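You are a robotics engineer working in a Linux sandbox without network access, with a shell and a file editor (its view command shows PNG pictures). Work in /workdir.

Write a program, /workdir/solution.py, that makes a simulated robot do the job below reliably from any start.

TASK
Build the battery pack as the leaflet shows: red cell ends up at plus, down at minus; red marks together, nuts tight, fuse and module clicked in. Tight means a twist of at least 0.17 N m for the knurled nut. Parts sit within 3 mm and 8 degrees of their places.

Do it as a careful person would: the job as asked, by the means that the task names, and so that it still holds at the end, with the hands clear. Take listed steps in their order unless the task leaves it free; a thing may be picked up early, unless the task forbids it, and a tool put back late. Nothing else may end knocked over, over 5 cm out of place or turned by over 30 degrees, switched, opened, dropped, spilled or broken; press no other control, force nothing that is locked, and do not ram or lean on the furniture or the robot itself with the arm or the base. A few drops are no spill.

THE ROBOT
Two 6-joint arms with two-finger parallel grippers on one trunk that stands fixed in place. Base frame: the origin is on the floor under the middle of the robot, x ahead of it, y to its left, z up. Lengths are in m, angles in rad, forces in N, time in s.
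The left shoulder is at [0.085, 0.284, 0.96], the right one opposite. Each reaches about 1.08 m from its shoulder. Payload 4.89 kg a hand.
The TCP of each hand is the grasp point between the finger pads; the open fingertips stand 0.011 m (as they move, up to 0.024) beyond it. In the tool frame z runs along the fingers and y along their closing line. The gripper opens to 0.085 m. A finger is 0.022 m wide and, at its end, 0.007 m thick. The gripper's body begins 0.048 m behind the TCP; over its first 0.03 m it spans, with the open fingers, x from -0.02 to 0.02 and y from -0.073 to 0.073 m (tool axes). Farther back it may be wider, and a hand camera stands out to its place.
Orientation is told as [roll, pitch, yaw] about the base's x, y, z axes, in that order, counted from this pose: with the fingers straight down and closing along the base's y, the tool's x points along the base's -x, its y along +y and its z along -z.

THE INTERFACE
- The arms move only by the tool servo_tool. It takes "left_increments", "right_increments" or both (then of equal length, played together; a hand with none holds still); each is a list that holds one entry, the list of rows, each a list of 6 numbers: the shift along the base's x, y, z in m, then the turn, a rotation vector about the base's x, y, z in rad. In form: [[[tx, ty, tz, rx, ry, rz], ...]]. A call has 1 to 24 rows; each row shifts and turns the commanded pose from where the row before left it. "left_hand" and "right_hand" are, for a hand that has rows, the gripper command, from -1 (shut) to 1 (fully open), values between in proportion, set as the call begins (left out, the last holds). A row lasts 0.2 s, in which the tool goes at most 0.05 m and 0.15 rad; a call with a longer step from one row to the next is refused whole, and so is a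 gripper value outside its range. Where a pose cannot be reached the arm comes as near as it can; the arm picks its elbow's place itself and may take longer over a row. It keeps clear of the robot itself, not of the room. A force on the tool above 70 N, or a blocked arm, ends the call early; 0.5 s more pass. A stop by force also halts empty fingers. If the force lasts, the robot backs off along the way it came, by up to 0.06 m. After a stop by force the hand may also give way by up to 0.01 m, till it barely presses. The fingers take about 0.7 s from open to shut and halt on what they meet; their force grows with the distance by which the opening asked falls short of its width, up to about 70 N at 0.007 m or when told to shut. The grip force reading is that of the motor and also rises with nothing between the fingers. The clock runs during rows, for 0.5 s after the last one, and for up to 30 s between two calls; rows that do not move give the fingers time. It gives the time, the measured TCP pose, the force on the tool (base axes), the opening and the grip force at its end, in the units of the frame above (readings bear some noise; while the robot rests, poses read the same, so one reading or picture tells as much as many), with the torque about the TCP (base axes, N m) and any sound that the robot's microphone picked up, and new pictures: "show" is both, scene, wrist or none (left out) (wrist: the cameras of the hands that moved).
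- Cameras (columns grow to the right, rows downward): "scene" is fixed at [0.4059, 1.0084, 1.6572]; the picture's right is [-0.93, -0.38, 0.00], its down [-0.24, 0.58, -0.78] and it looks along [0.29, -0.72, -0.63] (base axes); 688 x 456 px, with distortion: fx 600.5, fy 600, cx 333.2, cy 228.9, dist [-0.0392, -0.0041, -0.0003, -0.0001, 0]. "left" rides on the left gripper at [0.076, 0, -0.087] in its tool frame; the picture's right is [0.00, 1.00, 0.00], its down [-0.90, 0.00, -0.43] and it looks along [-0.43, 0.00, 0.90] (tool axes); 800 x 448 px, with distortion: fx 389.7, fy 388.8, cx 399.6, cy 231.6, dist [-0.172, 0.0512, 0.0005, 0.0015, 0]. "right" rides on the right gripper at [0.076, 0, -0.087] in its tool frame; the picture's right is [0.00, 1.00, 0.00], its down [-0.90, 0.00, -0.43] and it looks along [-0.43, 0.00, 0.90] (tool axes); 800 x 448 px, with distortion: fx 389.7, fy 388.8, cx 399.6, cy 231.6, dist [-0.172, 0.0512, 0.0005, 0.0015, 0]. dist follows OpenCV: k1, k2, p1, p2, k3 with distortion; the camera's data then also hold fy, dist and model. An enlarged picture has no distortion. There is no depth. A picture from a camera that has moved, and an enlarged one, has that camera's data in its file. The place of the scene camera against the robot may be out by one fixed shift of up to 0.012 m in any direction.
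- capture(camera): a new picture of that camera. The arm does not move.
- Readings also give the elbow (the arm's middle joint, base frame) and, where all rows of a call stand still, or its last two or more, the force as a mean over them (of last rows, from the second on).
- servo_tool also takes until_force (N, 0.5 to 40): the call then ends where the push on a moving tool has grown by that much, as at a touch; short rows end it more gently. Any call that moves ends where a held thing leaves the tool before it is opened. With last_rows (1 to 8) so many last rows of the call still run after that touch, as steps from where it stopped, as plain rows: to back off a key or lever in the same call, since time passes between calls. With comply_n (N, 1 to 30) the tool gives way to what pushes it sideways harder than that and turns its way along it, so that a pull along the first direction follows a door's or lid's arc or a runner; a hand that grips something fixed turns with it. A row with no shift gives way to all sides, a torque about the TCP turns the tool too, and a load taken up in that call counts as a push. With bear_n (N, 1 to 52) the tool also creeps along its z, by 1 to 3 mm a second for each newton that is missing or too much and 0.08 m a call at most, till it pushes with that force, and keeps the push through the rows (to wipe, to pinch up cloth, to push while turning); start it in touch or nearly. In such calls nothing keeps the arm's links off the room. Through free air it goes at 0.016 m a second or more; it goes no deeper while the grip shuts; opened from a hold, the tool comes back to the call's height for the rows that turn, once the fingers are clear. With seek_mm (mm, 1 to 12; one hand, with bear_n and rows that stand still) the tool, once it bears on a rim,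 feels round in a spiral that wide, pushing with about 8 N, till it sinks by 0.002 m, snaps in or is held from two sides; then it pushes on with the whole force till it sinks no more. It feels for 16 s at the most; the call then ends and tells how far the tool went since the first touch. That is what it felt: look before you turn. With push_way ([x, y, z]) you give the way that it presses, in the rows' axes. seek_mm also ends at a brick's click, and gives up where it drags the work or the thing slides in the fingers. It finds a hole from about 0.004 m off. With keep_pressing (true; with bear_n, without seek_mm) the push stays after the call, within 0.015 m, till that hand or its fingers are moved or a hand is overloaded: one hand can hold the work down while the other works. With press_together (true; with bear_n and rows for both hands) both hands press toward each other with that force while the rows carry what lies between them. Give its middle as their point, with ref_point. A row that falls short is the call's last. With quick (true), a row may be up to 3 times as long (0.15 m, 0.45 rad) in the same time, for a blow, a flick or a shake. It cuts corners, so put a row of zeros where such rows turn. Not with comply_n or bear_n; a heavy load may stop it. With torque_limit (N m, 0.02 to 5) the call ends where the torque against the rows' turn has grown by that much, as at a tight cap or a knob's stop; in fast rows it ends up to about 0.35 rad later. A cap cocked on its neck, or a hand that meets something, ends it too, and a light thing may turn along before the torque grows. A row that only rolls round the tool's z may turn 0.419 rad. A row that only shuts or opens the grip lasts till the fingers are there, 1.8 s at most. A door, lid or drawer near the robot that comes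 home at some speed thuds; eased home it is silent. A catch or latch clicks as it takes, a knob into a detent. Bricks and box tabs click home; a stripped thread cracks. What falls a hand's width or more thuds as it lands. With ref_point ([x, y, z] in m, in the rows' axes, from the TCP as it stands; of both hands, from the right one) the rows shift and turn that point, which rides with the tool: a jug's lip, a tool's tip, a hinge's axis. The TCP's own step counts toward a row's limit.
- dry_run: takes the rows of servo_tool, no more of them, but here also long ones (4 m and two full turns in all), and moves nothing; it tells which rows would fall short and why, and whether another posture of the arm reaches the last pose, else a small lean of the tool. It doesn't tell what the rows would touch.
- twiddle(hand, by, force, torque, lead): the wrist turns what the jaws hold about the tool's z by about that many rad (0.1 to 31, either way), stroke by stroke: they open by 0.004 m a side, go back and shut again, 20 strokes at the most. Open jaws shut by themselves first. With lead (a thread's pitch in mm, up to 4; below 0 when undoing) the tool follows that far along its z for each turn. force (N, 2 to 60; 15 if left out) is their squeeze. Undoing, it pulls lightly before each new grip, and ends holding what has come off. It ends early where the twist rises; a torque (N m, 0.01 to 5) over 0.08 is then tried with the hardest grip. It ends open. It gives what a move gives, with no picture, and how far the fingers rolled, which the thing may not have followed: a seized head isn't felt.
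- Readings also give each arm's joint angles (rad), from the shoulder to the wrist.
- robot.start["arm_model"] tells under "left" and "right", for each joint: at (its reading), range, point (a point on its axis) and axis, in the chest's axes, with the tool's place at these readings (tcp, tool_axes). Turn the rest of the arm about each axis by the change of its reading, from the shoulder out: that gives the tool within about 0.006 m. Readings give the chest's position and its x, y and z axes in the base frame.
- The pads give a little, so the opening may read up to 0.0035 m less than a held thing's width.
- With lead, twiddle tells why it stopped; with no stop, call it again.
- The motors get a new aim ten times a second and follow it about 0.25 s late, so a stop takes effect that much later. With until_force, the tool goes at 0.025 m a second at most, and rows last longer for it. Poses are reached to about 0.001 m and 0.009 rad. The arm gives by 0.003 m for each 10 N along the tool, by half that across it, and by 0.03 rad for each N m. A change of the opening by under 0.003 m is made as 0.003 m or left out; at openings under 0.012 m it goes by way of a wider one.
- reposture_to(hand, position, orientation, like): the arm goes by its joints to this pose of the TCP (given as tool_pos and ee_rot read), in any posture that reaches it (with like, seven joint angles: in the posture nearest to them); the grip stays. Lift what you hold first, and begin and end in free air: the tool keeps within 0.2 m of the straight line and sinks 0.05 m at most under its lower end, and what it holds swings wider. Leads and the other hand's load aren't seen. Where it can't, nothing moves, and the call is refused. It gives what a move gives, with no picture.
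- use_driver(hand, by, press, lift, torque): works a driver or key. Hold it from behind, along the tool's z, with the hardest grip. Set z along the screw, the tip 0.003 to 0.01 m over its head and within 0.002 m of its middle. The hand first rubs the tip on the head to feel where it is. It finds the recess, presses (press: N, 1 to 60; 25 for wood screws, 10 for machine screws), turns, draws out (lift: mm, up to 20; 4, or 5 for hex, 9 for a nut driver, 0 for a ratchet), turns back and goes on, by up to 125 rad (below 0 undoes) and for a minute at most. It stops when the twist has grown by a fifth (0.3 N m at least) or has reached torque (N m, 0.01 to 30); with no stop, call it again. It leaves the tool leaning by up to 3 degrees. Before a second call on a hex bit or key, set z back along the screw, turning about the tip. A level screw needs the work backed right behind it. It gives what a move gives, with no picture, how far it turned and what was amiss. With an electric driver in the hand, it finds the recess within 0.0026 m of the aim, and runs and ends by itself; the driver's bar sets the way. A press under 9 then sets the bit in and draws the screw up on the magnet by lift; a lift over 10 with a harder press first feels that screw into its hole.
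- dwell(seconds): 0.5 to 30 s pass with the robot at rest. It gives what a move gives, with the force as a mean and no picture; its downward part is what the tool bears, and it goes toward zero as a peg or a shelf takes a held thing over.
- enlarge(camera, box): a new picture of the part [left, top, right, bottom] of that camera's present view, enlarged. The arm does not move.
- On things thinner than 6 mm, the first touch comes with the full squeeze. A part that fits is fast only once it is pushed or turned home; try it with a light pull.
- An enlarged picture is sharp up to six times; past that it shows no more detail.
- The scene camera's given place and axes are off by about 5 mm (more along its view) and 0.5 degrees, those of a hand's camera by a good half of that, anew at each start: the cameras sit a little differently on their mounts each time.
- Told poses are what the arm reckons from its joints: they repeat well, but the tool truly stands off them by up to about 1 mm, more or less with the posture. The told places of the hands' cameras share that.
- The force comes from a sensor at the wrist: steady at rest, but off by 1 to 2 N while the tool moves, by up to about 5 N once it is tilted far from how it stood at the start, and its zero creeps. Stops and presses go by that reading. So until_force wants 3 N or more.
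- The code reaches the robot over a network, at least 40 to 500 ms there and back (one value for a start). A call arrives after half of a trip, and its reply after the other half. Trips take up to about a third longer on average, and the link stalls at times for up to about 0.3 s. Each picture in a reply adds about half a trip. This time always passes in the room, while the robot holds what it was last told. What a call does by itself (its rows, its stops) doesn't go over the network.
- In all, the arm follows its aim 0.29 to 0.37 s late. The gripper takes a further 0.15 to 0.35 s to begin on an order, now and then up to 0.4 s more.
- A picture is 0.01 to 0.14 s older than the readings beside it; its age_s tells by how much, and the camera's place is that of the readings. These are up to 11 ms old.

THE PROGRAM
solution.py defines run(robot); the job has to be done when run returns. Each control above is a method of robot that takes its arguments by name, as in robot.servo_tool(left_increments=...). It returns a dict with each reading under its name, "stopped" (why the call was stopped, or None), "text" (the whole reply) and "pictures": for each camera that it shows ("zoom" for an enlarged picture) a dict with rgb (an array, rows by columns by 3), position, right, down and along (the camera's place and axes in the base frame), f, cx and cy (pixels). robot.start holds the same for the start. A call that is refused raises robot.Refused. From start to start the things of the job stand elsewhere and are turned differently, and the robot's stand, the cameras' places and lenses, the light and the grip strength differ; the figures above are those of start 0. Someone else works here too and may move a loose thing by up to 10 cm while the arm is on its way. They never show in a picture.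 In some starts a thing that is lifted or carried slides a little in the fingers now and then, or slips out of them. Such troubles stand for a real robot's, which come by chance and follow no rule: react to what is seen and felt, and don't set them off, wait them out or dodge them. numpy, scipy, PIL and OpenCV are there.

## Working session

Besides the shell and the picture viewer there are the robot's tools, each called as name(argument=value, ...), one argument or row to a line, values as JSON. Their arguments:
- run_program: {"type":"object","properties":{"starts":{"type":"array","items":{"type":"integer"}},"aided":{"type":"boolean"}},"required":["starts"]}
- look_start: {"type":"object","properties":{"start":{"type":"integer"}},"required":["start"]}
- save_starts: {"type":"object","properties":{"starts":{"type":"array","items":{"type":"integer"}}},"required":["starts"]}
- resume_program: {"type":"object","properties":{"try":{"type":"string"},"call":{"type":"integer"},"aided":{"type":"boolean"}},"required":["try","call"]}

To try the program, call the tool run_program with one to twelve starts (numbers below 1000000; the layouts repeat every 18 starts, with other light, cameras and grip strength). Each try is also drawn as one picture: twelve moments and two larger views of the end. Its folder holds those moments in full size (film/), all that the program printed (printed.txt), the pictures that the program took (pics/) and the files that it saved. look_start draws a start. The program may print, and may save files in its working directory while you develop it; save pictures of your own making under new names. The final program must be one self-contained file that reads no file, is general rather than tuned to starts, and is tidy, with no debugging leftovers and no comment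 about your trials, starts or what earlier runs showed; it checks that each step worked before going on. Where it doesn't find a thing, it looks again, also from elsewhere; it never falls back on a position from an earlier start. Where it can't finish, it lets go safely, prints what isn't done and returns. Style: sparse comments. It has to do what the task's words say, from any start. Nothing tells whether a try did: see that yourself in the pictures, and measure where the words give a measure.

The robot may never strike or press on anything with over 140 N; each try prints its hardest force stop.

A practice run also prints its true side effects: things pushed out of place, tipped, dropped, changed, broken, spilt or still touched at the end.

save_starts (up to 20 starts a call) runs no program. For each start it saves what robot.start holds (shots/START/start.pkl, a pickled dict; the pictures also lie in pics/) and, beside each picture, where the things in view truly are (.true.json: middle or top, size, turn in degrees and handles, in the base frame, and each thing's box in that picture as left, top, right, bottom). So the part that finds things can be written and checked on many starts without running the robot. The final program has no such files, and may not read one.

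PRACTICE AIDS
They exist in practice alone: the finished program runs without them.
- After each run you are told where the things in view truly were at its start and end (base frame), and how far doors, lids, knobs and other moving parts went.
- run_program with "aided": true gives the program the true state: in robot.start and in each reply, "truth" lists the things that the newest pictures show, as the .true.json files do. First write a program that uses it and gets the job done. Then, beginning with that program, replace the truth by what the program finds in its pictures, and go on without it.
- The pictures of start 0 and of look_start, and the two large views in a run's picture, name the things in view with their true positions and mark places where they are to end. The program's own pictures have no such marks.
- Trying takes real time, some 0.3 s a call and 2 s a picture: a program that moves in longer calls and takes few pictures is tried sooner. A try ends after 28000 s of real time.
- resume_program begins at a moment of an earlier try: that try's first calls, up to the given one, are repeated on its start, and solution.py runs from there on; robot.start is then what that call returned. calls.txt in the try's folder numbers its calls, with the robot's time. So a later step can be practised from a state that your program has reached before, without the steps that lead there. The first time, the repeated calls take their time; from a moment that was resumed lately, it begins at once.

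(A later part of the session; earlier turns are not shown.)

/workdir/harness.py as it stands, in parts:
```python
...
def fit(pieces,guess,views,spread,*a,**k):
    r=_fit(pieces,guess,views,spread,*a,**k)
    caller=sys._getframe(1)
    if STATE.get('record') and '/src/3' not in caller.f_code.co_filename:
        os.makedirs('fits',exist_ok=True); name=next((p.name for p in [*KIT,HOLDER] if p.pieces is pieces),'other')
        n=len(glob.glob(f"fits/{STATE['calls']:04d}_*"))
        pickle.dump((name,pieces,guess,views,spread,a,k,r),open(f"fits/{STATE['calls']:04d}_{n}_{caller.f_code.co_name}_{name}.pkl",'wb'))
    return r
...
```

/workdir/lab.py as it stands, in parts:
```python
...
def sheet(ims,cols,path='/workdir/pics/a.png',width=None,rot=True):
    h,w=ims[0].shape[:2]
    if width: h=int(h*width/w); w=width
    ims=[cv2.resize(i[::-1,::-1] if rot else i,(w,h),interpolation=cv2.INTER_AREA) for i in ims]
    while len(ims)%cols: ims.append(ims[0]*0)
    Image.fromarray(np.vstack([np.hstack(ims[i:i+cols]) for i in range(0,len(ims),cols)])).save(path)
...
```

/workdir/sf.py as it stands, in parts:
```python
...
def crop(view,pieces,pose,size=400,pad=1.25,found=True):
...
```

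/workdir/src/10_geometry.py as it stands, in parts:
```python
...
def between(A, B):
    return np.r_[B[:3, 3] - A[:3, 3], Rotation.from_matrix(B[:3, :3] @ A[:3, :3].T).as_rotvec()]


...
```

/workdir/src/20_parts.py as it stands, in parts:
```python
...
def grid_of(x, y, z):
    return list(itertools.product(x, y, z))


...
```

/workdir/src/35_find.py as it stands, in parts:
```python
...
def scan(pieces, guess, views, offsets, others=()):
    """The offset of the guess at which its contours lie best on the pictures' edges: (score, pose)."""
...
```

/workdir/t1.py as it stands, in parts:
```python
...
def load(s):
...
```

```bash
cd /workdir && cat src/40_arm.py src/45_plan.py
```

```text
# ---------------------------------------------------------------- the arms

class Trouble(Exception):
    pass


class Link:
    """The robot and its newest readings."""

    def __init__(self, robot):
        self.robot, self.reading = robot, dict(robot.start)

    def call(self, control, **arguments):
        try:
            reply = getattr(self.robot, control)(**arguments)
        except self.robot.Refused as refusal:
            raise Trouble(f'{control} was refused: {refusal}')
        self.reading.update(reply)
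        return reply


class Arm(Linkage):
    def __init__(self, link, name):
        super().__init__(name)
        self.link = link
        self.correction = np.eye(4)
        self.lens = View(link.reading['pictures'][name])
        self.mount = inverse(self.pose) @ self.lens.told
        self.aim = self.pose
        self.held, self.grasp = None, None

    def read(self, key):
        return np.array(self.link.reading[f'{self.name}_{key}'])

    @property
    def pose(self):
        pose = shift(*self.read('tool_pos') + self.bias)
        pose[:3, :3] = Rotation.from_euler('xyz', self.read('ee_rot')).as_matrix()
        return pose @ turn(Y, 180)

    @property
    def joints(self):
        return np.delete(self.read('joint angles'), 2)

    @property
    def opening(self):
        return float(self.read('gripper_width')) / MM

    def play(self, poses, opening=None, **options):
        """Steers the commanded pose through these poses. Gives the reason if that was stopped."""
        if opening is not None:
            options[f'{self.name}_hand'] = float(np.clip(opening / 42.5 - 1, -1, 1))
        for first in range(0, len(poses), 24):
            stretch = [self.aim, *poses[first:first + 24]]
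            rows = [between(a, b).round(6).tolist() for a, b in zip(stretch, stretch[1:])]
            stopped = self.link.call('servo_tool', **{f'{self.name}_increments': [rows]}, **options)['stopped']
            # Readings scatter round the commanded pose, so they only nudge its estimate.
            miss = between(stretch[-1], self.pose)
            self.aim = self.pose if stopped or np.linalg.norm(miss[:3]) > 1.5 * MM else nudge(stretch[-1], 0.3 * miss)
            if stopped:
                return stopped

    def follow(self, poses, opening=None):
        stopped = self.play([*poses, poses[-1]], opening)
        if stopped:
            raise Trouble(f'the {self.name} arm was stopped: {stopped}')
        if distance(self.pose, poses[-1]) > 0.01:
            raise Trouble(f'the {self.name} arm fell short')

    def stretch(self, target, step):
        way = between(self.aim, target)
        count = int(max(np.linalg.norm(way[:3]) / step, np.linalg.norm(way[3:]) / (3 * step))) + 1
        return [nudge(self.aim, way * k / count) for k in range(1, count + 1)]

    def line(self, target, step=0.03):
        self.follow(self.stretch(target, step))

    def settle(self, target):
        """The arm ignores very small steps, so it takes up the last bit with a hop."""
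        for _ in range(2):
            miss = between(self.pose, target)
            if np.linalg.norm(miss[:2]) < 0.3 * MM and np.linalg.norm(miss[3:]) < 0.006:
                break
            self.aim = self.pose
            self.follow([raised(target, 3 * MM), target])

    def feel(self, target, force=4.0, opening=None, step=0.005):
        """Goes straight toward the target. True if it touched something on the way."""
        return bool(self.play(self.stretch(target, step), opening, until_force=force))

    def set_opening(self, width):
        self.play([self.aim], width)

    def push(self, force, **options):
        reply = self.link.call('servo_tool', **{f'{self.name}_increments': [[[0.0] * 6] * 2]}, bear_n=force, push_way=[0, 0, -1], **options)
        self.aim = self.pose
        return reply

    def sweep(self, start, end):
        """Joint angles from start to end, close enough for one row each."""
        count = 1
        while True:
            joints = np.linspace(start, end, count + 1)
            poses = self.chain(joints)[0]
            steps = np.array([between(a, b) for a, b in zip(poses, poses[1:])])
            excess = max(np.linalg.norm(steps[:, :3], axis=1).max() / 0.046, np.linalg.norm(steps[:, 3:], axis=1).max() / 0.138)
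            if excess <= 1:
                return joints[1:]
            count = max(count + 1, int(count * excess))

    def cloud(self):
        opening = max(round(self.opening), 0)
        if self.held is None:
            return hand_cloud(OPEN, min(opening, OPEN))[::3]
        return np.vstack([hand_cloud(opening, opening)[::3], apply(self.grasp, self.held.part.cloud)])

    def route(self, target, terrain, other, berth=0.015):
        """Poses that lead to the target over everything on the bench and clear of the other arm, if there are any."""
        goal, strain = self.solve(target)
        if not np.isfinite(strain):
            raise Trouble(f'a pose is out of the {self.name} arm\'s reach')
        own = self.cloud()
        theirs = cKDTree(np.vstack([apply(other.pose, other.cloud()), skin(other.chain(other.joints)[1])]))

        def room(joints):
            pose, balls = self.chain(joints)
            points = np.vstack([apply(pose, own), skin(balls)])
            return min(-terrain.rise(points, WIDE), theirs.query(points[::4], distance_upper_bound=berth + 0.02)[0].min() - berth)

        needed = min(0.008, room(self.joints) - 0.002)
        for height, back in ((0, 0), (0.03, 0), (0.06, 0), (0.1, 0), (0.15, 0), (0.06, 0.12), (0.15, 0.2)):
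            aside = shift(-back, self.side * back, height)
            stops = [self.solve(self.within_reach(aside @ pose))[0] for pose in (self.pose, target) if height]
            stops = [self.joints, *stops, goal]
            path = np.vstack([self.sweep(a, b) for a, b in zip(stops, stops[1:])])
            halves = (path + np.vstack([stops[0], path[:-1]])) / 2
            if all(room(joints) >= needed for joints in np.vstack([path, halves])):
                return self.chain(path)[0]

    def travel(self, poses):
        if poses is None:
            raise Trouble(f'there is no free way for the {self.name} arm')
        self.follow(poses, OPEN if self.held is None else None)

    def view(self, picture):
        picture = dict(picture, position=np.array(picture['position']) + self.bias)
        return View(picture, self.correction, [(finger_pieces(self.opening * MM), self.pose)])

    def look(self):
        return self.view(self.link.call('capture', camera=self.name)['pictures'][self.name])

    def look_at(self, points):
        """An enlarged picture that takes in these points."""
        pixels = np.clip(self.lens.project(points, self.pose @ self.mount @ self.correction), 0, self.lens.size)
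        low, high = pixels.min(0), pixels.max(0)
        half = self.lens.size / 2 * np.clip(((high - low + 30) / self.lens.size).max(), 1 / 6, 1)
        middle = np.clip((low + high) / 2, half, self.lens.size - half)
        area = np.r_[middle - half, middle + half].astype(int).tolist()
        return self.view(self.link.call('enlarge', camera=self.name, box=area)['pictures']['zoom'])


# ---------------------------------------------------------------- planning

Grab = namedtuple('Grab', 'cost arm hold twin opening short')
Meeting = namedtuple('Meeting', 'pose twin')
Leg = namedtuple('Leg', 'cost grabs goal')
HOVER, HEADROOM = 0.055, 0.014
HANDOVER_COST, RELAY_COST = 4.0, 8.0
PASSING_GAP = 8


def squared_up(part, pose):
    """For a round part, the like pose whose y axis is level."""
    if not part.round:
        return pose
    axis = pose[:3, 2]
    if abs(axis[2]) > 0.999:
        return frame(pose[:3, 3], X, Z * np.sign(axis[2]))
    return frame(pose[:3, 3], np.cross(np.cross(Z, axis), axis), axis)


class Planner:
    """Chooses hands and holds that take one kind of part from one pose to another."""

    def __init__(self, part, arms, pack, terrain):
        self.part, self.arms, self.pack, self.terrain = part, arms, pack, terrain
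        self.meetings = {}

    def clearance(self, tool, hold, gaps, short):
        """(cost, opening, height lost) of the best way to fit the fingers in here."""
        ways = []
        for rank, gap in enumerate(gaps):
            opening = min(round(hold.width + 2 * gap), OPEN)
            points = apply(tool, hand_cloud(opening, round(hold.width)))
            for margin, cost in ((ROOMY, 0), (TIGHT, 1.2)):
                lost = self.terrain.rise(points, margin) + 0.6 * MM
                if lost <= short:
                    ways.append((cost + 0.6 * rank + max(lost, 0) * 60, opening, max(lost, 0)))
            if ways and min(ways)[0] < 0.6:
                break
        return min(ways, default=None)

    def grabs(self, pose, holds=None, gaps=(7, 3.5), short=0.0):
        """The best way to apply each hold with each hand to the part at this pose."""
        found = {}
        twins = np.array(self.part.twins)
        lift = max(HOVER, self.terrain.rise(apply(pose, self.part.cloud), WIDE) + HEADROOM)
        for hold in holds or HOLDS[self.part]:
            tools = pose @ twins @ hold.pose
            downward = (tools[:, 2, 2] < -0.42) & (np.abs(tools[:, 2, 1]) < 0.3)
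            if not downward.any():
                continue
            fits = functools.cache(lambda k: self.clearance(tools[k], hold, gaps, short))
            for arm in self.arms:
                joints, strain = arm.solve(tools)
                costs = np.where(downward, np.maximum(strain, arm.solve(raised(tools, lift))[1]), np.inf)
                costs += (1 + tools[:, 2, 2]) + 4 * np.abs(tools[:, 2, 1]) + hold.cost / 2
                best = np.inf
                for k in np.argsort(costs):
                    if costs[k] >= best:
                        break
                    if fits(k) and costs[k] + fits(k)[0] < best and self.terrain.rise(skin(arm.chain(joints[k])[1]), WIDE) < -0.01:
                        clear = self.terrain.rise(apply(tools[k], hand_cloud(OPEN, round(hold.width))), WIDE) + HEADROOM
                        if clear < lift or np.isfinite(arm.solve(raised(tools[k], clear))[1]):
                            best = costs[k] + fits(k)[0]
                            found[arm, hold] = Grab(best, arm, hold, twins[k], *fits(k)[1:])
        return found

    def meeting(self, giver, taker):
        """Where the part is best passed between two grabs, the hands coming from above and from their own sides."""
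        key = giver.arm, giver.hold, taker.hold
        if key not in self.meetings:
            self.meetings[key] = None
            best = 0
            for twin in self.part.twins[::6 if self.part.round else 1]:
                tools = giver.hold.pose, twin @ taker.hold.pose
                room = hands_apart(tools, [round(grab.hold.width + 2 * PASSING_GAP) for grab in (giver, taker)])
                ways = tools[0][:3, 2], tools[1][:3, 2]
                if room <= best or not 80 < angle(*ways) < 140:
                    continue
                lie = frame(np.zeros(3), Y, -Z) @ inverse(frame(np.zeros(3), giver.arm.side * (ways[1] - ways[0]), ways[0] + ways[1]))
                for height, (x, y) in itertools.product((0.115, 0.15), ((-0.04, 0.1), (-0.09, 0.04), (-0.14, -0.05))):
                    pose = shift(*self.pack[:3, 3] + (x, y, height)) @ lie
                    if all(self.roomy(grab.arm, pose @ tool) for grab, tool in zip((giver, taker), tools)):
                        best, self.meetings[key] = room, Meeting(pose, twin)
                        break
        return self.meetings[key]

    def roomy(self, arm, tool):
        joints, strain = arm.solve(np.array([tool, tool @ shift(z=-0.08)]))
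        points = np.vstack([apply(tool, hand_cloud(40, 40)), skin(arm.chain(joints[0])[1])])
        return strain.max() < 0.8 and self.terrain.rise(points, WIDE) < -HEADROOM

    def link(self, start, end, goal):
        """The cheapest leg from the grabs at the start to those at the goal, by way of the other hand if need be."""
        legs = [Leg(start[key].cost + end[key].cost, (start[key], end[key]), goal) for key in start if key in end]
        passing = [Grab(0, arm, hold, np.eye(4), 0, 0) for arm in self.arms for hold in HOLDS[self.part] if hold.passing]
        for first, last in itertools.product(start.values(), end.values()) if passing else ():
            cost = first.cost + last.cost + HANDOVER_COST
            if first.arm is last.arm:
                legs += [Leg(cost + HANDOVER_COST / 2, (first, middle, last), goal) for middle in passing if middle.arm is not first.arm]
            elif first.hold.passing or last.hold.passing:
                legs.append(Leg(cost, (first, last), goal))
        for leg in sorted(legs, key=lambda leg: leg.cost):
            if all(a.arm is b.arm or self.meeting(a, b) for a, b in zip(leg.grabs, leg.grabs[1:])):
                return leg

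    def free_poses(self, near):
        """Ways to set the part down on open stretches of the mat."""
        spots = apply(self.pack, np.array(grid_of(range(-150, 180, 10), range(-350, 351, 10), [MAT])) * MM)
        flat = np.abs(self.terrain.maps[TIGHT] - spots[0, 2]) < 2 * MM
        room = cv2.distanceTransform(flat.astype(np.uint8), cv2.DIST_L2, 5)[tuple(((spots[:, :2] - self.terrain.corner) / MM).astype(int).T)] * MM
        room -= self.part.radius
        worth = np.where(room > 0.004, np.minimum(room, 0.03), -np.inf) - 0.03 * np.linalg.norm(spots - near, axis=1) - 0.1 * np.maximum(spots[:, 0] - 0.75, 0)
        for _ in range(5):
            spot = spots[worth.argmax()]
            if not np.isfinite(worth.max()):
                return
            worth[np.linalg.norm(spots - spot, axis=1) < 0.07] = -np.inf
            for lie in self.part.settings:
                for yaw in [0] if self.part.round and abs(lie[2, 2]) > 0.9 else range(0, 360, 30):
                    yield shift(*spot) @ turn(Z, yaw) @ lie

    def relay(self, start, end, near):
        """The first leg of the cheapest way that sets the part down once or twice."""
        stops = [(pose, grabs) for pose in self.free_poses(near) if (grabs := self.grabs(pose, gaps=(7,)))]
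        into = [(leg, grabs) for pose, grabs in stops if (leg := self.link(start, grabs, pose))]
        onward = [(leg.cost, grabs) for _, grabs in stops if (leg := self.link(grabs, end, None))]
        ways = [(first.cost + cost, first) for first, grabs in into for cost, others in onward if grabs is others]
        if not ways:
            ways = [(first.cost + grabs[key].cost + others[key].cost + cost + RELAY_COST, first)
                    for first, grabs in into for cost, others in onward for key in grabs if key in others]
        cost, first = min(ways, key=lambda way: way[0], default=(0, None))
        return first and first._replace(cost=cost + RELAY_COST)


def hands_apart(tools, openings):
    """The room between the bodies of two hands; none if their fingers meet."""
    clouds = [hand_cloud(opening, opening - 2 * PASSING_GAP)[::2] for opening in openings]
    room = np.inf
    for mine, theirs in ((0, 1), (1, 0)):
        gaps = cKDTree(apply(tools[theirs], clouds[theirs])).query(apply(tools[mine], clouds[mine]), distance_upper_bound=0.06)[0]
        room = min(room, gaps[clouds[mine][:, 2] < -0.048].min(), 0.06) * (gaps.min() > 0.003)
    return room
```

```bash
cd /workdir && cat src/50_bench.py src/60_job.py; cat sf.py lab.py
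```

```text
# ---------------------------------------------------------------- the bench: what lies where

PACK_GUESS = shift(0.82, 0, 0.778)
KIT = {PLATE: 1, SPACER: 1, GUARD: 2, CELL: 8, FUSE: 1, MODULE: 1, SLEEVE: 2, NUT: 2}


class Thing:
    def __init__(self, part, pose):
        self.part, self.pose = part, squared_up(part, pose)


def levelled(pose):
    return frame(pose[:3, 3], pose[:3, 0], Z)


def likeness(part, pose, quality, views, others):
    return np.sqrt(quality * coloured(part, pose, views, others)) if part.probes else quality


class Bench:
    def __init__(self, robot):
        self.link = Link(robot)
        self.arms = [Arm(self.link, name) for name in HANDS]
        self.pack, self.plus_columns = PACK_GUESS, ()
        self.loose, self.built, self.surveyed = [], [], False

    def fixed(self):
        return [(HOLDER.pieces, self.pack), (FITTINGS.pieces, self.pack)] + [(part.pieces, self.pack @ pose) for part, pose in self.built]

    def things(self, without=None):
        held = [without] + [arm.held for arm in self.arms]
        return self.fixed() + [(thing.part.pieces, thing.pose) for thing in self.loose if thing not in held]

    def terrain(self, without=None):
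        return Terrain(self.pack, self.things(without) + [(UNSEEN, self.pack)] * (not self.surveyed))

    def other(self, arm):
        return self.arms[arm is self.arms[0]]

    def park(self, arm):
        spot = pointing((0.48, 0.46 * arm.side, 1.03))
        if distance(arm.pose, spot) > 0.02:
            arm.travel(arm.route(spot, self.terrain(), self.other(arm)))

    def go(self, arm, target):
        other, terrain = self.other(arm), self.terrain()
        crowded = arm.side * (target[1, 3] - other.pose[1, 3]) < 0.22 or distance(arm.pose, other.pose) < 0.2
        poses = None if crowded else arm.route(target, terrain, other, 0.06)
        if poses is None:
            self.park(other)
            poses = arm.route(target, terrain, other)
        arm.travel(poses)

    def look_from(self, arm, position, yaw=0, lean=0):
        self.park(self.other(arm))
        self.go(arm, arm.within_reach(pointing(position, yaw, lean)))
        return arm.look()

    def find_holder(self):
        views = []
        for x, y in ((0.66, 0.05), (0.66, -0.2), (0.66, 0.3), (0.54, 0.05), (0.76, -0.1), (0.76, 0.2)):
            views.append(self.look_from(self.arms[y < 0], (x, y, 1.05)))
            found = recognise(HOLDER, Survey.over(views, self.pack, (-0.3, 0.3), (-0.5, 0.5), 2 * MM), 1)
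            if found:
                self.pack = levelled(found[0][1])
                return
        raise Trouble('the holder was not found')

    def calibrate(self, arm):
        """Learns from pictures of the holder how the hand's camera sits and where this arm reckons the holder."""
        side, middle = arm.side, self.pack[:3, 3]
        stands = [((-0.05, 0.08 * side, 0.145), 0, 0), ((0, 0, 0.125), 0, 0), ((0, 0.05 * side, 0.145), -90 * side, 0),
                  ((0, 0.02 * side, 0.125), -150 * side, 0), ((-0.08, 0.08 * side, 0.125), -45 * side, 30),
                  ((-0.06, 0.04 * side, 0.125), 150 * side, -35)]
        views = []
        for offset, yaw, lean in stands + [(np.add(offset, (-0.02, 0.01, 0.03)), yaw / 2, lean) for offset, yaw, lean in stands]:
            views.append(self.look_from(arm, middle + offset, yaw, lean))
            if len(views) % len(stands) == 0:
                correction, pose, quality = calibrate(views, self.pack)
                note('calibrated', arm.name, between(np.eye(4), correction) / MM, between(self.pack, pose) / MM, quality)
                if quality > 0.65:
                    break
        else:
            raise Trouble(f'the {arm.name} camera does not make out the holder')
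        arm.correction = correction
        if arm is self.arms[0]:
            self.pack = levelled(pose)
            self.plus_columns = plus_marks(self.pack, views)
        arm.bias = self.pack[:3, 3] - pose[:3, 3]
        arm.aim = shift(*arm.bias) @ arm.aim

    def close_ups(self, point, radius, count, without=None):
        """Enlarged pictures of a spot, from different sides."""
        terrain, others = self.terrain(), nearby(self.things(without), point)
        near = point + radius * np.array(grid_of((-0.5, 0.5), (-0.5, 0.5), (-0.2, 0.3)))
        stands = []
        for arm, yaw, lean in itertools.product(self.arms, range(-180, 180, 30), (0, -25, 15)):
            tool = pointing(point, yaw, lean)
            camera = tool @ arm.mount
            tool = shift(*point - camera[:3, 3] - 0.21 * camera[:3, 2]) @ tool
            tool = raised(tool, max(terrain.rise(apply(tool, hand_cloud(OPEN, OPEN)), WIDE) + HEADROOM, 0))
            eye = (tool @ arm.mount)[:3, 3]
            unseen = np.any([hidden(pieces, apply(inverse(pose), eye), apply(inverse(pose), near)) for pieces, pose in others], 0).mean()
            away = distance(arm.pose, tool) + np.linalg.norm(between(arm.pose, tool)[3:]) / 6
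            stands.append([arm.solve(tool)[1] + 6 * unseen + away + abs(lean) / 50, arm, tool, unit(eye - point)])
        views = []
        for _ in range(count):
            cost, arm, tool, way = min(stands, key=lambda stand: stand[0])
            if not np.isfinite(cost):
                break
            self.go(arm, tool)
            views.append(arm.look_at(point + radius * BALL))
            for stand in stands:
                stand[0] += max(40 - angle(way, stand[3]), 0) / 8 + 2 * (stand[1] is not arm)
        return views

    def missing(self, part):
        return KIT[part] - sum(built is part for built, _ in self.built) - sum(thing.part is part for thing in self.loose)

    def survey(self, offset=(0, 0)):
        """Looks over the whole bench and finds the loose parts anew."""
        self.surveyed, views = False, []
        for k, y in enumerate((0.4, 0.22, 0.04, -0.14, -0.32)):
            for x in (-0.02, -0.13)[::(-1) ** k]:
                views.append(self.look_from(self.arms[y < 0], self.pack[:3, 3] + (x + offset[0], y + offset[1], 0.22)))
        self.loose = []
        area = self.pack, np.array(BENCH[0]) * MM, np.array(BENCH[1]) * MM, 2 * MM
        survey = Survey.over(views, *area)
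        for part in KIT:
            if part.probes and self.missing(part):
                self.loose += [Thing(part, pose) for _, pose in recognise(part, survey, self.missing(part), self.things())]
        for oddness, ground in Survey.over(views, *area, self.things()).oddities(10):
            wanted = [part for part in (SLEEVE, NUT) if self.missing(part)]
            if not wanted or any(np.linalg.norm((thing.pose[:3, 3] - ground)[:2]) < 0.017 for thing in self.loose):
                continue
            others = nearby(self.things(), ground)
            quality, part, pose = identify(ground, best_views(views, ground + 0.01 * Z, 3, others), (SLEEVE, NUT), others)
            note('spot', round(oddness, 2), part.name, round(quality, 2), show(pose))
            if quality < 0.58 or abs(pose[2, 2]) < 0.99 or part not in wanted:
                quality, part, pose = identify(ground, self.close_ups(ground + 0.008 * Z, 0.03, 2), wanted, others)
                note('close', part.name, round(quality, 2), show(pose))
            if quality > 0.5:
                self.loose.append(Thing(part, pose))
        self.surveyed = True
        note('survey', [(thing.part.name, show(thing.pose)) for thing in self.loose])

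    def confirm(self, thing, view):
        """Measures a thing again. False if it is no longer there."""
        others = nearby(self.things(thing), thing.pose[:3, 3])
        pose, quality = fit(thing.part.pieces, thing.pose, [view], (3, 3, 1, 2, 2, 4), 4 * MM, others=others)
        worth = likeness(thing.part, pose, quality, [view], others)
        note('confirm', thing.part.name, round(worth, 2), between(thing.pose, pose) / MM)
        if worth > 0.45:
            thing.pose = pose
        return worth > 0.45


# ---------------------------------------------------------------- handling

Seat = namedtuple('Seat', 'label part pose entry short')
SQUEEZE = 8


def seats(plus_columns):
    """The leaflet's steps. entry: how high above its seat a part begins to go in. short: how early it may be let go."""
    def seat(label, part, x, y, z, entry, short, over=np.eye(4)):
        return Seat(label, part, shift(x * MM, y * MM, z * MM) @ over, entry * MM, short * MM)

    cells = [seat(f'cell at x {x}, y {y}', CELL, x, y, 11, 24, 4, np.eye(4) if y in plus_columns else FLIPPED)
             for y in COLUMNS[::-1] for x in ROWS]
    return (cells + [seat(f'sleeve at y {y}', SLEEVE, 0, y, 13, 60, 40) for y in STUDS] + [seat('spacer', SPACER, 0, 0, 26, 34, 15)]
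            + [seat(f'guard at x {x}', GUARD, x, 0, 11, 24, 16) for x in SLOTS] + [seat('contact plate', PLATE, 0, 0, 46, 14, 0)]
            + [seat(f'nut at y {y}', NUT, 0, y, 57, 9, 9) for y in STUDS]
            + [seat('fuse', FUSE, 0, 21, 66, 12, 7), seat('module', MODULE, 0, -19, 66, 12, 7)])


class Job(Bench):
    def choose(self, seat):
        """The loose part that is easiest to bring to this seat, and the first leg of its way."""
        part, options = seat.part, []
        holds = HOLDS[part][:2] if part is NUT else None
        for relaying in (False, True):
            for thing in [thing for thing in self.loose if thing.part is part]:
                planner = Planner(part, self.arms, self.pack, self.terrain(thing))
                start = planner.grabs(thing.pose)
                end = planner.grabs(self.pack @ seat.pose, holds, (3, 2), seat.short) if start else {}
                leg = planner.relay(start, end, thing.pose[:3, 3]) if relaying and end else planner.link(start, end, None)
                if leg:
                    options.append((leg, thing, planner))
            if options:
                return min(options, key=lambda option: option[0].cost)
        raise Trouble(f'no {part.name} can be brought to its place')

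    def lift_for(self, tool, cloud, least, without):
        return max(self.terrain(without).rise(apply(tool, cloud), WIDE) + HEADROOM, least)

    def close_on(self, arm, thing, hold):
        arm.set_opening(hold.width - SQUEEZE)
        note('closed', arm.opening, arm.read('grasp_force'), arm.read('force'))
        if not hold.width - 4.5 < arm.opening < hold.width + 2:
            raise Trouble(f'the fingers missed the {thing.part.name}')
        arm.held, arm.grasp = thing, inverse(arm.pose) @ thing.pose
        arm.grasp = shift(y=(inverse(hold.pose) - arm.grasp)[1, 3]) @ arm.grasp

    def pick(self, thing, grab):
        arm, hold = grab.arm, grab.hold
        thing.pose = thing.pose @ grab.twin
        lift = self.lift_for(thing.pose @ hold.pose, hand_cloud(OPEN, round(hold.width)), HOVER, thing)
        self.go(arm, raised(thing.pose @ hold.pose, lift))
        if not self.confirm(thing, arm.look()):
            raise Trouble(f'the {thing.part.name} is not where it was')
        tool = thing.pose @ hold.pose
        arm.follow([raised(tool, lift)] * 2, grab.opening)
        if arm.feel(tool):
            note('touched', between(arm.pose, tool) / MM)
            if distance(arm.pose, tool) > 4 * MM:
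                raise Trouble(f'the fingers met something on the way to the {thing.part.name}')
            arm.line(raised(arm.pose, 1.5 * MM))
        self.close_on(arm, thing, hold)
        arm.line(raised(arm.pose, self.lift_for(arm.pose, arm.cloud(), 0.02, thing)), 0.02)

    def regard(self, arm, view):
        """Measures how the held part sits in the fingers."""
        part, tool = arm.held.part, arm.pose
        pose, quality = fit(part.pieces, tool @ arm.grasp, [view], (2, 0.7, 2, 1, 4, 1), 3 * MM, tool[:3, :3])
        note('in hand', round(quality, 2), between(arm.grasp, inverse(tool) @ pose) / MM)
        if quality < 0.25:
            raise Trouble(f'the {part.name} is not in the fingers as it was')
        arm.grasp = inverse(tool) @ pose

    def hand_over(self, giver, taker, meeting):
        a, b, thing = giver.arm, taker.arm, giver.arm.held
        terrain = self.terrain()
        if distance(a.pose, b.pose) > 0.2 and b.side * (b.pose - meeting.pose)[1, 3] < 0.22:
            self.park(b)
        a.travel(a.route(meeting.pose @ inverse(a.grasp), terrain, b))
        thing.pose = a.pose @ a.grasp @ meeting.twin
        b.travel(b.route(thing.pose @ taker.hold.pose @ shift(z=-0.06), terrain, a))
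        others = [(finger_pieces(a.opening * MM), a.pose)]
        thing.pose, quality = fit(thing.part.pieces, thing.pose, [b.look()], (3, 3, 3, 3, 3, 3), 5 * MM, others=others)
        note('handover', round(quality, 2), between(a.pose @ a.grasp @ meeting.twin, thing.pose) / MM)
        if quality < 0.25:
            raise Trouble(f'the {thing.part.name} is not in the fingers as it was')
        tool = thing.pose @ taker.hold.pose
        b.follow([tool @ shift(z=-0.06)] * 2, taker.hold.width + 2 * PASSING_GAP)
        if b.feel(tool) and distance(b.pose, tool) > 3 * MM:
            raise Trouble('the hands met')
        self.close_on(b, thing, taker.hold)
        a.held = None
        a.set_opening(giver.hold.width + 2 * PASSING_GAP)
        a.line(a.pose @ shift(z=-0.08))

    def locate_pack(self, arm, view, pack):
        others = [(arm.held.part.pieces, arm.pose @ arm.grasp)] + [(part.pieces, pack @ pose) for part, pose in self.built]
        pose, quality = fit(HOLDER.pieces, pack, [view], (1.5, 1.5, 1, 0.1, 0.1, 0.4), 2.5 * MM, others=others)
        note('pack', round(quality, 2), between(self.pack, pose) / MM)
        return pose if quality > 0.4 else pack

    def put(self, grab, seat):
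        arm, thing = grab.arm, grab.arm.held
        pack = self.pack

        def tool(height):
            return raised(pack @ seat.pose @ grab.twin @ inverse(arm.grasp), height)

        lift = self.lift_for(tool(0), np.vstack([arm.cloud(), hand_cloud(OPEN, round(grab.hold.width))]), HOVER, thing)
        self.go(arm, tool(lift))
        for height in (lift, seat.entry + 5 * MM):
            if height < lift and arm.feel(tool(height)):
                raise Trouble(f'the {thing.part.name} met something on its way down')
            view = arm.look()
            self.regard(arm, view)
            pack = self.locate_pack(arm, view, pack)
            arm.settle(tool(height))
        note('aligned', between(arm.pose, tool(height)) / MM)
        touched = arm.feel(tool(grab.short - 2 * MM * (not grab.short)), 5, step=0.004)
        note('inserted', touched, grab.short / MM, between(tool(0), arm.pose) / MM, arm.read('force'), arm.read('torque') * 10)
        if between(tool(grab.short), arm.pose)[2] > 3 * MM and between(tool(seat.entry), arm.pose)[2] > -3 * MM:
            reply = arm.push(8, seek_mm=3)
            note('seek', between(tool(0), arm.pose) / MM, reply['stopped'], reply['text'][-330:-120])
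        if thing.part is NUT:
            return
        thing.pose, arm.held = arm.pose @ arm.grasp, None
        arm.set_opening(grab.opening)
        arm.line(tool(lift), 0.02)
        view = arm.look()
        note('after', fit(thing.part.pieces, pack @ seat.pose, [view], (1, 1, 3, 2, 2, 2), 3 * MM, others=self.fixed())[1])

    def bring(self, seat):
        leg, thing, planner = self.choose(seat)
        note('plan', seat.label, show(thing.pose), round(leg.cost, 2), [(g.arm.name, g.hold.lean, g.opening, round(g.short / MM, 1)) for g in leg.grabs])
        grabs = leg.grabs
        self.pick(thing, grabs[0])
        for giver, taker in zip(grabs, grabs[1:]):
            if giver.arm is not taker.arm:
                self.hand_over(giver, taker, planner.meeting(giver, taker))
        self.put(grabs[-1], seat)
        self.loose.remove(thing)
        self.built.append((seat.part, seat.pose))

    def prepare(self):
        for arm in self.arms:
            if arm.opening < OPEN - 3:
                arm.set_opening(OPEN)
        self.find_holder()
        for arm in self.arms:
            self.calibrate(arm)
        self.survey()
"""sf.py [-r] files: overlay of recorded fits (-r: refit with present code)"""
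from lab import *
def crop(view,pieces,pose,size=400,pad=1.25,found=True):
    px=view.project(apply(pose,np.vstack([p.points for p in pieces]))); px=np.clip(px,0,view.size); c=(px.min(0)+px.max(0))/2; h=max((px.max(0)-px.min(0)).max()/2*pad,25)
    k=size/2/h; M=np.array([[k,0,size/2-k*c[0]],[0,k,size/2-k*c[1]]])
    im=cv2.warpAffine(view.rgb,M,(size,size),flags=cv2.INTER_CUBIC)
    im=(255*(im/255.)**.75).astype(np.uint8)
    f=match(pieces,pose,view,0.7*MM)
    if len(f[0]):
        ok=(np.abs(misses(pose,view,f))<max(.39*MM,1.04*view.pixel_size(pose[:3,3])))&(f[3]>.5)
        for (u,v),g in zip(view.project(apply(pose,f[0]))@M[:,:2].T+M[:,2],ok): cv2.circle(im,(int(u*16),int(v*16)),18,(0,255,255) if g else (255,0,255),-1,cv2.LINE_AA,4)
    return im
if __name__=='__main__':
    a=sys.argv[1:]; refit='-r' in a; ims=[]
    size=next((int(x[2:]) for x in a if x.startswith('-s')),400)
    for f in [x for x in a if x[0]!='-']:
        name,pieces,guess,views,spread,ar,k,(pose,q)=pickle.load(open(f,'rb'))
        if refit:
            pieces={**PARTS,'holder':HOLDER}[name].pieces if name!='other' else pieces
            pose,q=fit(pieces,guess,views,spread,*ar,**k)
        print(os.path.basename(f),round(q,2),between(guess,pose)/MM)
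        ims+=[crop(v,pieces,pose,size) for v in views]
    sheet(ims,min(len(ims),1600//size))
import pickle, glob, json, sys, time
from harness import *
from PIL import Image
np.set_printoptions(precision=4,suppress=True,linewidth=200)
def draw(view, items, scale=1):
    im=cv2.resize(view.rgb,None,fx=scale,fy=scale,interpolation=cv2.INTER_CUBIC)
    for pieces,pose in items:
        pts,n,i=outline(pieces,pose,view)
        if len(pts):
            for u,v in (view.project(apply(pose,pts))+.5)*scale-.5:
                cv2.circle(im,(int(u*16),int(v*16)),16,(0,255,255),-1,cv2.LINE_AA,4)
    return im
def sheet(ims,cols,path='/workdir/pics/a.png',width=None,rot=True):
    h,w=ims[0].shape[:2]
    if width: h=int(h*width/w); w=width
    ims=[cv2.resize(i[::-1,::-1] if rot else i,(w,h),interpolation=cv2.INTER_AREA) for i in ims]
    while len(ims)%cols: ims.append(ims[0]*0)
    Image.fromarray(np.vstack([np.hstack(ims[i:i+cols]) for i in range(0,len(ims),cols)])).save(path)
def bundle(build, dims, pose, hv, corr, free_cam=True, free_pose=(0,1,2,3,4,5), reaches=(5,4,3,2,1.5,1,.7,.5,.5)):
    """dims dict refined along with pose and camera corrections"""
    names=list(dims); hands=sorted({h for h,v in hv}) if free_cam else []
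    for reach in reaches:
        pieces=build(**dims)
        for h,v in hv: v.pose=v.told@corr[h]
        found=[match(pieces,pose,v,reach*MM) for h,v in hv]
        # derivative of contour points wrt dims through nearest vertices
        dP=[]
        for n in names:
            p2=build(**{**dims,n:dims[n]+1e-2}); row=[]
            for f in found:
                D=np.zeros_like(f[0])
                for i in np.unique(f[4]):
                    m=f[4]==i; V=pieces[i].points; dV=(p2[i].points-V)/1e-2
                    A=np.c_[V,np.ones(len(V))]; coef=np.linalg.lstsq(A,dV,rcond=1e-9)[0]
                    D[m]=np.c_[f[0][m],np.ones(m.sum())]@coef
                row.append(D)
            dP.append(row)
        fp=list(free_pose)
        def unpack(x):
            s=np.zeros(6); s[fp]=x[:len(fp)]*1e-3
            c={h:corr[h]@nudge(np.eye(4),x[len(fp)+6*i:len(fp)+6*i+6]*1e-3) for i,h in enumerate(hands)}
            return nudge(pose,s),{**corr,**c},x[len(fp)+6*len(hands):]
        def res(x):
            P,c,dd=unpack(x); o=[]
            for k,((h,v),f) in enumerate(zip(hv,found)):
                pts=f[0]+sum(d*dP[j][k] for j,d in enumerate(dd)) if len(dd) else f[0]
                o.append(misses(P,v,(pts,f[1],f[2]),v.told@c[h])*f[3]/MM)
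            return np.concatenate(o+[x*0.02])
        r=least_squares(res,np.zeros(len(fp)+6*len(hands)+len(names)),loss='cauchy',f_scale=max(reach*.2,.12),max_nfev=15)
        pose,corr,dd=unpack(r.x); dims={n:dims[n]+d for n,d in zip(names,dd)}
    for h,v in hv: v.pose=v.told@corr[h]
    print('median miss mm',np.median(np.abs(r.fun)).round(3),'pos',pose[:3,3],'rot',np.degrees(Rotation.from_matrix(pose[:3,:3]).as_rotvec()).round(2),{n:round(float(d),2) for n,d in dims.items()})
    return dims,pose,corr
def shape(build,dims,items,reaches=(1.5,1,.7,.5,.4,.4),prior=.3):
    """items: [(views,pose)] each with a free pose; dims shared"""
    names=list(dims); poses=[p for v,p in items]
    for reach in reaches:
        pieces=build(**dims); found=[[match(pieces,p,v,reach*MM) for v in vs] for (vs,_),p in zip(items,poses)]
        def deriv(n,f):
            p2=build(**{**dims,n:dims[n]+1e-2}); D=np.zeros_like(f[0])
            for i in np.unique(f[4]):
                m=f[4]==i; V=pieces[i].points; dV=(p2[i].points-V)/1e-2
                D[m]=np.c_[f[0][m],np.ones(m.sum())]@np.linalg.lstsq(np.c_[V,np.ones(len(V))],dV,rcond=1e-9)[0]
            return D
        dP=[[np.array([deriv(n,f) for n in names]) for f in fs] for fs in found]
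        def res(x):
            o=[]
            for k,((vs,_),p) in enumerate(zip(items,poses)):
                P=nudge(p,x[len(names)+6*k:][:6]*1e-3*[1,1,1,20,20,20])
                for v,f,D in zip(vs,found[k],dP[k]): o.append(misses(P,v,(f[0]+np.tensordot(x[:len(names)],D,1),f[1],f[2]))*f[3]/MM)
            return np.concatenate(o+[x*prior*.3])
        r=least_squares(res,np.zeros(len(names)+6*len(items)),loss='cauchy',f_scale=max(reach*.2,.08),max_nfev=12)
        dims={n:dims[n]+d for n,d in zip(names,r.x)}; poses=[nudge(p,r.x[len(names)+6*k:][:6]*1e-3*[1,1,1,20,20,20]) for k,p in enumerate(poses)]
    print('median',np.median(np.abs(r.fun)).round(3),{n:round(float(d),2) for n,d in dims.items()},[(between(a[1],p)/MM) for a,p in zip(items,poses)])
    return dims,poses
```

View /workdir/start0/pics/000_scene.png

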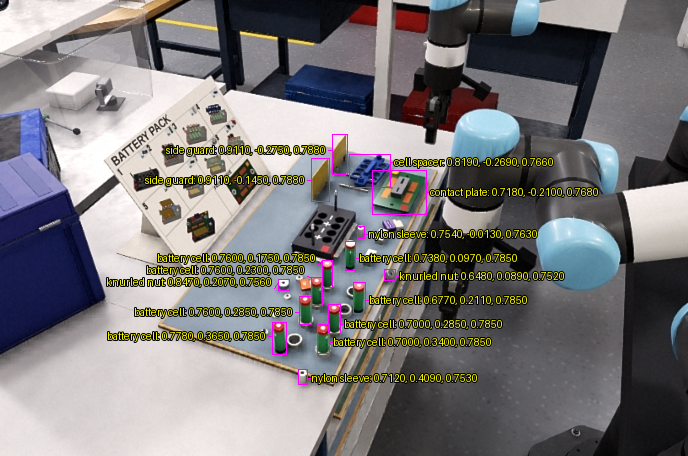

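```bash
cd /workdir && cat runs/011_start1/printed.txt | cut -c1-260 | tail -50; ls runs/011_start1/fits runs/011_start1/*.pkl; python3 sf.py runs/011_start1/fits/0132* runs/011_start1/fits/0136* runs/011_start1/fits/*regard*
```

```text
the right tool went since the first touch: [-0.0004, 0.0003, -0.0219]
chest position: [0.0001, -0.0001, 0.96]
chest axes: [[1.0, 0.0, 0.0], [0.0, 1.0, 0.0], [0.0, 0.0, 1.0]]
stopp
[88 187s] after 0.89
[88 187s] CHECKPOINT 
[88 187s] plan cell at x -22, y -39 0.7010,0.0529,0.7843/0/0 6.20 ((right 0 35 0.00) (left 90 0 0.00) (right 0 27 0.00))
[90 191s] confirm cell 0.88 [ 0.1 -0.   0.  -1.7 -2.7 -0.1]
[93 198s] closed 21.30 62.4 [ 0.6 -0.2  0.1]
[97 208s] handover 0.71 [-0.8 -0.6  0.1 10.7 -5.5 -6.7]
[100 216s] closed 21.30 63.1 [-1.   0.7  0.5]
[105 231s] handover 0.79 [-0.3 -0.6 -1.4 14.8  0.1  0.8]
[108 239s] closed 21.30 63.5 [ 2.1 -1.4 -0.7]
[113 250s] in hand 0.81 [0.6 0.4 0.8 4.8 0.3 0.1]
[113 250s] pack 0.84 [-0.1  0.6  0.1 -0.  -0.  -0. ]
[117 255s] in hand 0.77 [-0.  -0.   0.2  0.9 -0.3  0.1]
[117 255s] pack 0.86 [ 0.1  0.7  0.2  0.  -0.  -0.1]
[119 259s] aligned [-0.  -0.5  0.4 -3.7  5.4  4.7]
[120 260s] inserted True 0.00 [-0.2  0.3 22.8  2.8 -5.7 -4.7] [ 0.1 -0.5  0.3] [0.1 1.5 0.1]
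[121 264s] seek [ -0.8  -0.6   0.9   2.4 -12.   -4.7] stopped in row 2 (right hand): it sank and bears again, or is held from two sides; the commanded pose is now the measured one  tool's z of: [2.967, -2.967]
the right tool went since the first touch: [-0.0003, -0.0009, -0.0219]
chest position: [0.0001, -0.0001, 0.96]
chest axes: [[1.0, 0.0, 0.0], [0.0, 1.0, 0.0], [0.0, 0.0, 1.0]]
stopp
[124 267s] after 0.88
[124 267s] CHECKPOINT 
[124 267s] plan cell at x 22, y -13 0.6499,0.1811,0.7844/0/0 0.33 ((right 0 35 0.00) (right 0 27 0.00))
[126 273s] confirm cell 0.80 [ 0.7  0.2  0.1 -1.5 -0.3 -0.7]
[129 280s] closed 21.30 63.1 [ 0.1 -0.3  0.5]
[132 285s] in hand 0.42 [-0.7  0.1 -0.5 -0.8 -5.3 -0. ]
[132 285s] pack 0.85 [ 0.4  0.3  0.1  0.  -0.  -0. ]
[136 292s] in hand 0.18 [ 0.   0.1  0.1  0.1  0.4 -0. ]
[136 292s] REAL {'servo_tool': [98, 226, 292], 'capture': [38, 29, 0]} cpu 21
Traceback (most recent call last):
  File "solution.py", line 9, in run
    job.bring(seat); checkpoint(job)
    ~~~~~~~~~^^^^^^
  File "/workdir/src/60_job.py", line 142, in bring
    self.put(grabs[-1], seat)
    ~~~~~~~~^^^^^^^^^^^^^^^^^
  File "/workdir/src/60_job.py", line 117, in put
    self.regard(arm, view)
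    ~~~~~~~~~~~^^^^^^^^^^^
  File "/workdir/src/60_job.py", line 73, in regard
    raise Trouble(f'the {part.name} is not in the fingers as it was')
harness.Trouble: the cell is not in the fingers as it was
runs/011_start1/ck124.pkl
runs/011_start1/ck52.pkl
runs/011_start1/ck88.pkl

runs/011_start1/fits:
0054_0_confirm_cell.pkl
0061_0_hand_over_cell.pkl
0069_0_hand_over_cell.pkl
0077_0_regard_cell.pkl
0077_1_locate_pack_holder.pkl
0081_0_regard_cell.pkl
0081_1_locate_pack_holder.pkl
0088_0_put_cell.pkl
0090_0_confirm_cell.pkl
0097_0_hand_over_cell.pkl
0105_0_hand_over_cell.pkl
0113_0_regard_cell.pkl
0113_1_locate_pack_holder.pkl
0117_0_regard_cell.pkl
0117_1_locate_pack_holder.pkl
0124_0_put_cell.pkl
0126_0_confirm_cell.pkl
0132_0_regard_cell.pkl
0132_1_locate_pack_holder.pkl
0136_0_regard_cell.pkl
0132_0_regard_cell.pkl 0.42 [ 0.135   0.7216  0.4551  5.312  -0.5452  0.0233]
0132_1_locate_pack_holder.pkl 0.85 [ 0.3684  0.2773  0.0953  0.0111 -0.0077 -0.0098]
0136_0_regard_cell.pkl 0.18 [-0.0615 -0.0323 -0.057  -0.368   0.029   0.003 ]
0077_0_regard_cell.pkl 0.89 [-0.4916  0.0077 -0.5493 -2.5179 -2.2693 -0.0734]
0081_0_regard_cell.pkl 0.82 [ 0.1206  0.2507 -0.0364 -1.4036  1.1021 -0.0351]
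0113_0_regard_cell.pkl 0.81 [-0.7163  0.2123 -0.8264 -4.7291 -0.9093 -0.1127]
0117_0_regard_cell.pkl 0.77 [ 0.0587 -0.0277 -0.1936 -0.7802 -0.5068 -0.0523]
0132_0_regard_cell.pkl 0.42 [ 0.135   0.7216  0.4551  5.312  -0.5452  0.0233]
0136_0_regard_cell.pkl 0.18 [-0.0615 -0.0323 -0.057  -0.368   0.029   0.003 ]
```

View /workdir/pics/a.png

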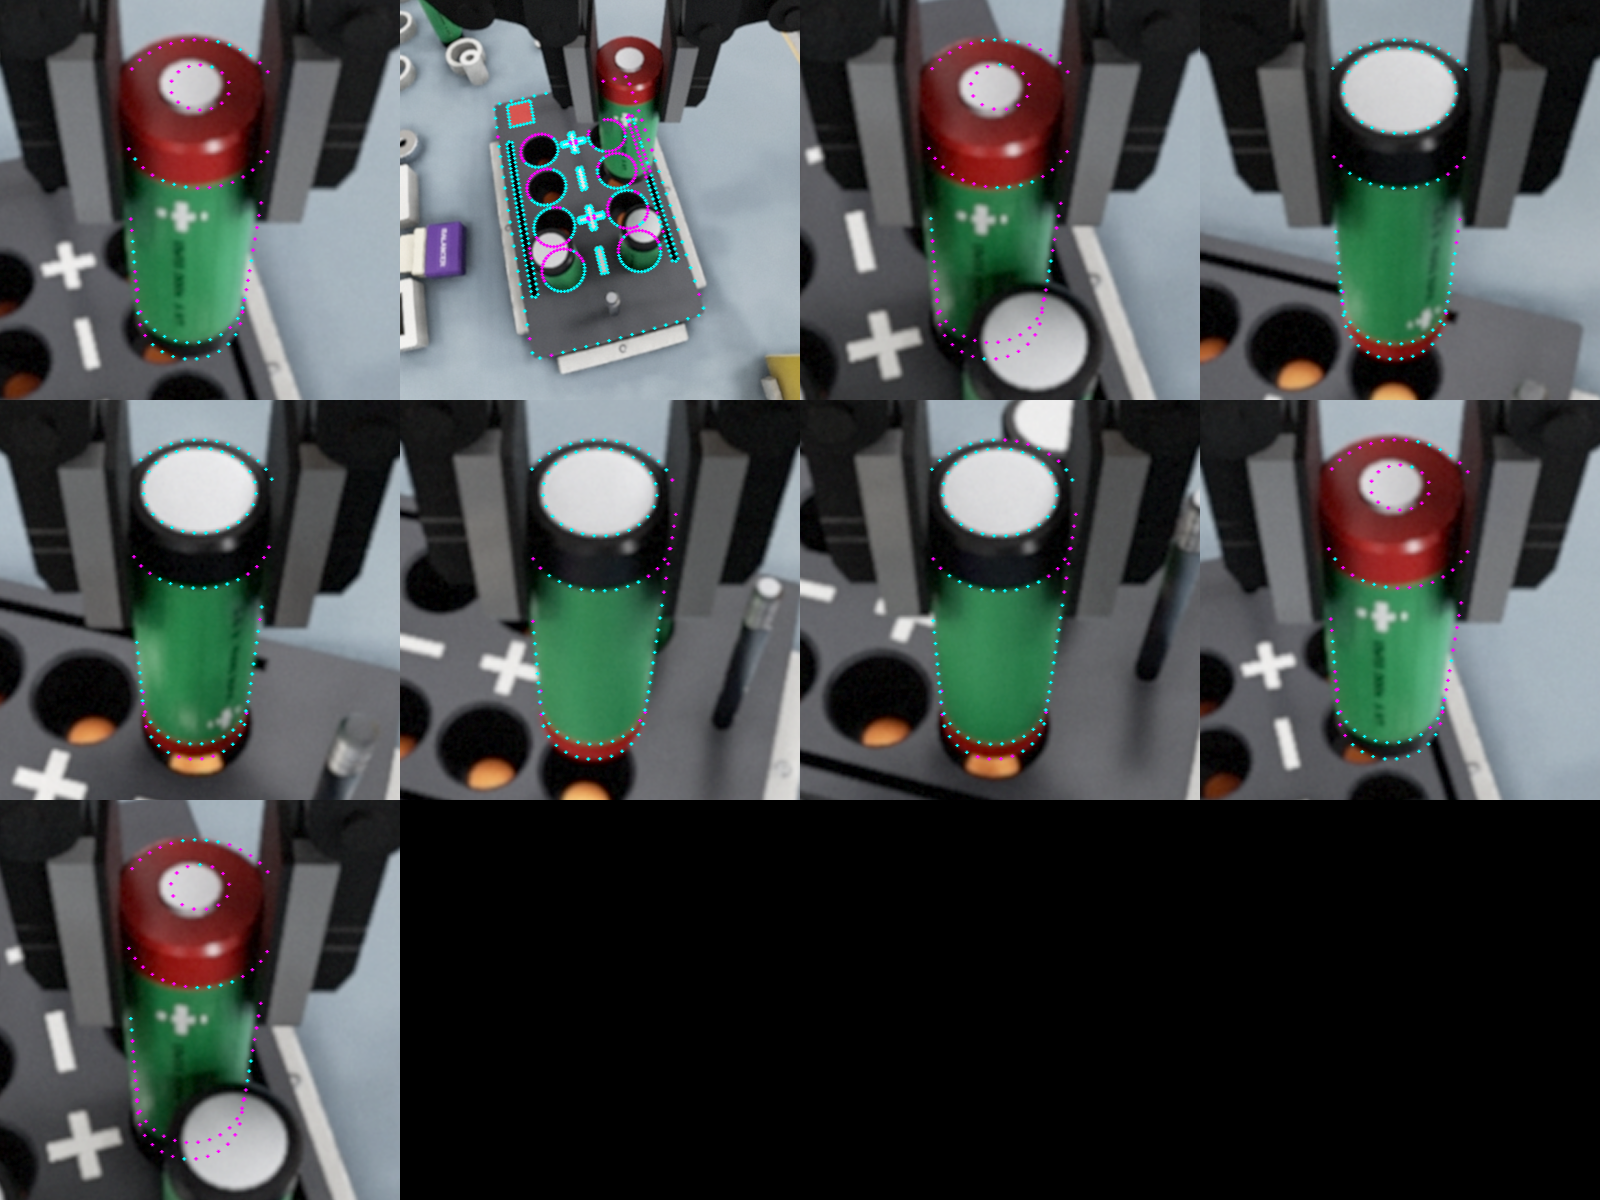

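```bash
cd /workdir && cat > t8.py <<'E'
from lab import *
from sf import crop
ims=[]
for f in sorted(glob.glob('runs/011_start1/fits/*regard*')):
    name,pieces,guess,views,spread,ar,k,(pose,q)=pickle.load(open(f,'rb'))
    axes=ar[1]
    t=time.time()
    offs=np.array(grid_of(np.arange(-3,3.1,.3),np.arange(-1.5,1.6,.3),[0]))*MM@axes.T
    s,g=scan(pieces,guess,views,offs)
    p,q2=fit(pieces,g,views,(2,1,2,1,4,1),1.5*MM,axes)
    d=between(guess,p); print(os.path.basename(f),round(q,2),round(s,2),round(q2,2),axes.T@between(guess,g)[:3]/MM,axes.T@d[:3]/MM,axes.T@d[3:]/MM,round(time.time()-t,2))
    ims.append(crop(views[0],pieces,p))
sheet(ims,3)
E
python3 t8.py
```

```text
0077_0_regard_cell.pkl 0.89 0.63 0.84 [0.9 0.3 0. ] [0.7704 0.267  0.2077] [ 1.7655 -2.0054  0.0336] 0.09
0081_0_regard_cell.pkl 0.82 0.61 0.82 [-0.3  0.3 -0. ] [-0.2577  0.3211  0.0915] [ 0.0661  0.7655 -0.0134] 0.08
0113_0_regard_cell.pkl 0.81 0.63 0.79 [ 1.2  0.6 -0. ] [1.041  0.6069 0.35  ] [ 4.0986 -0.4555  0.0251] 0.07
0117_0_regard_cell.pkl 0.77 0.6 0.77 [0. 0. 0.] [-0.0274 -0.0691  0.1804] [1.3837 0.1117 0.0468] 0.07
0132_0_regard_cell.pkl 0.42 0.54 0.68 [-1.5  0.9  0. ] [-1.4187  0.8981 -0.1039] [ 2.6741  8.0649 -0.0077] 0.07
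0136_0_regard_cell.pkl 0.18 0.38 0.52 [0.3 1.2 0. ] [ 0.2429  1.1915 -0.1765] [ 2.18   -4.7994  0.0501] 0.07
```

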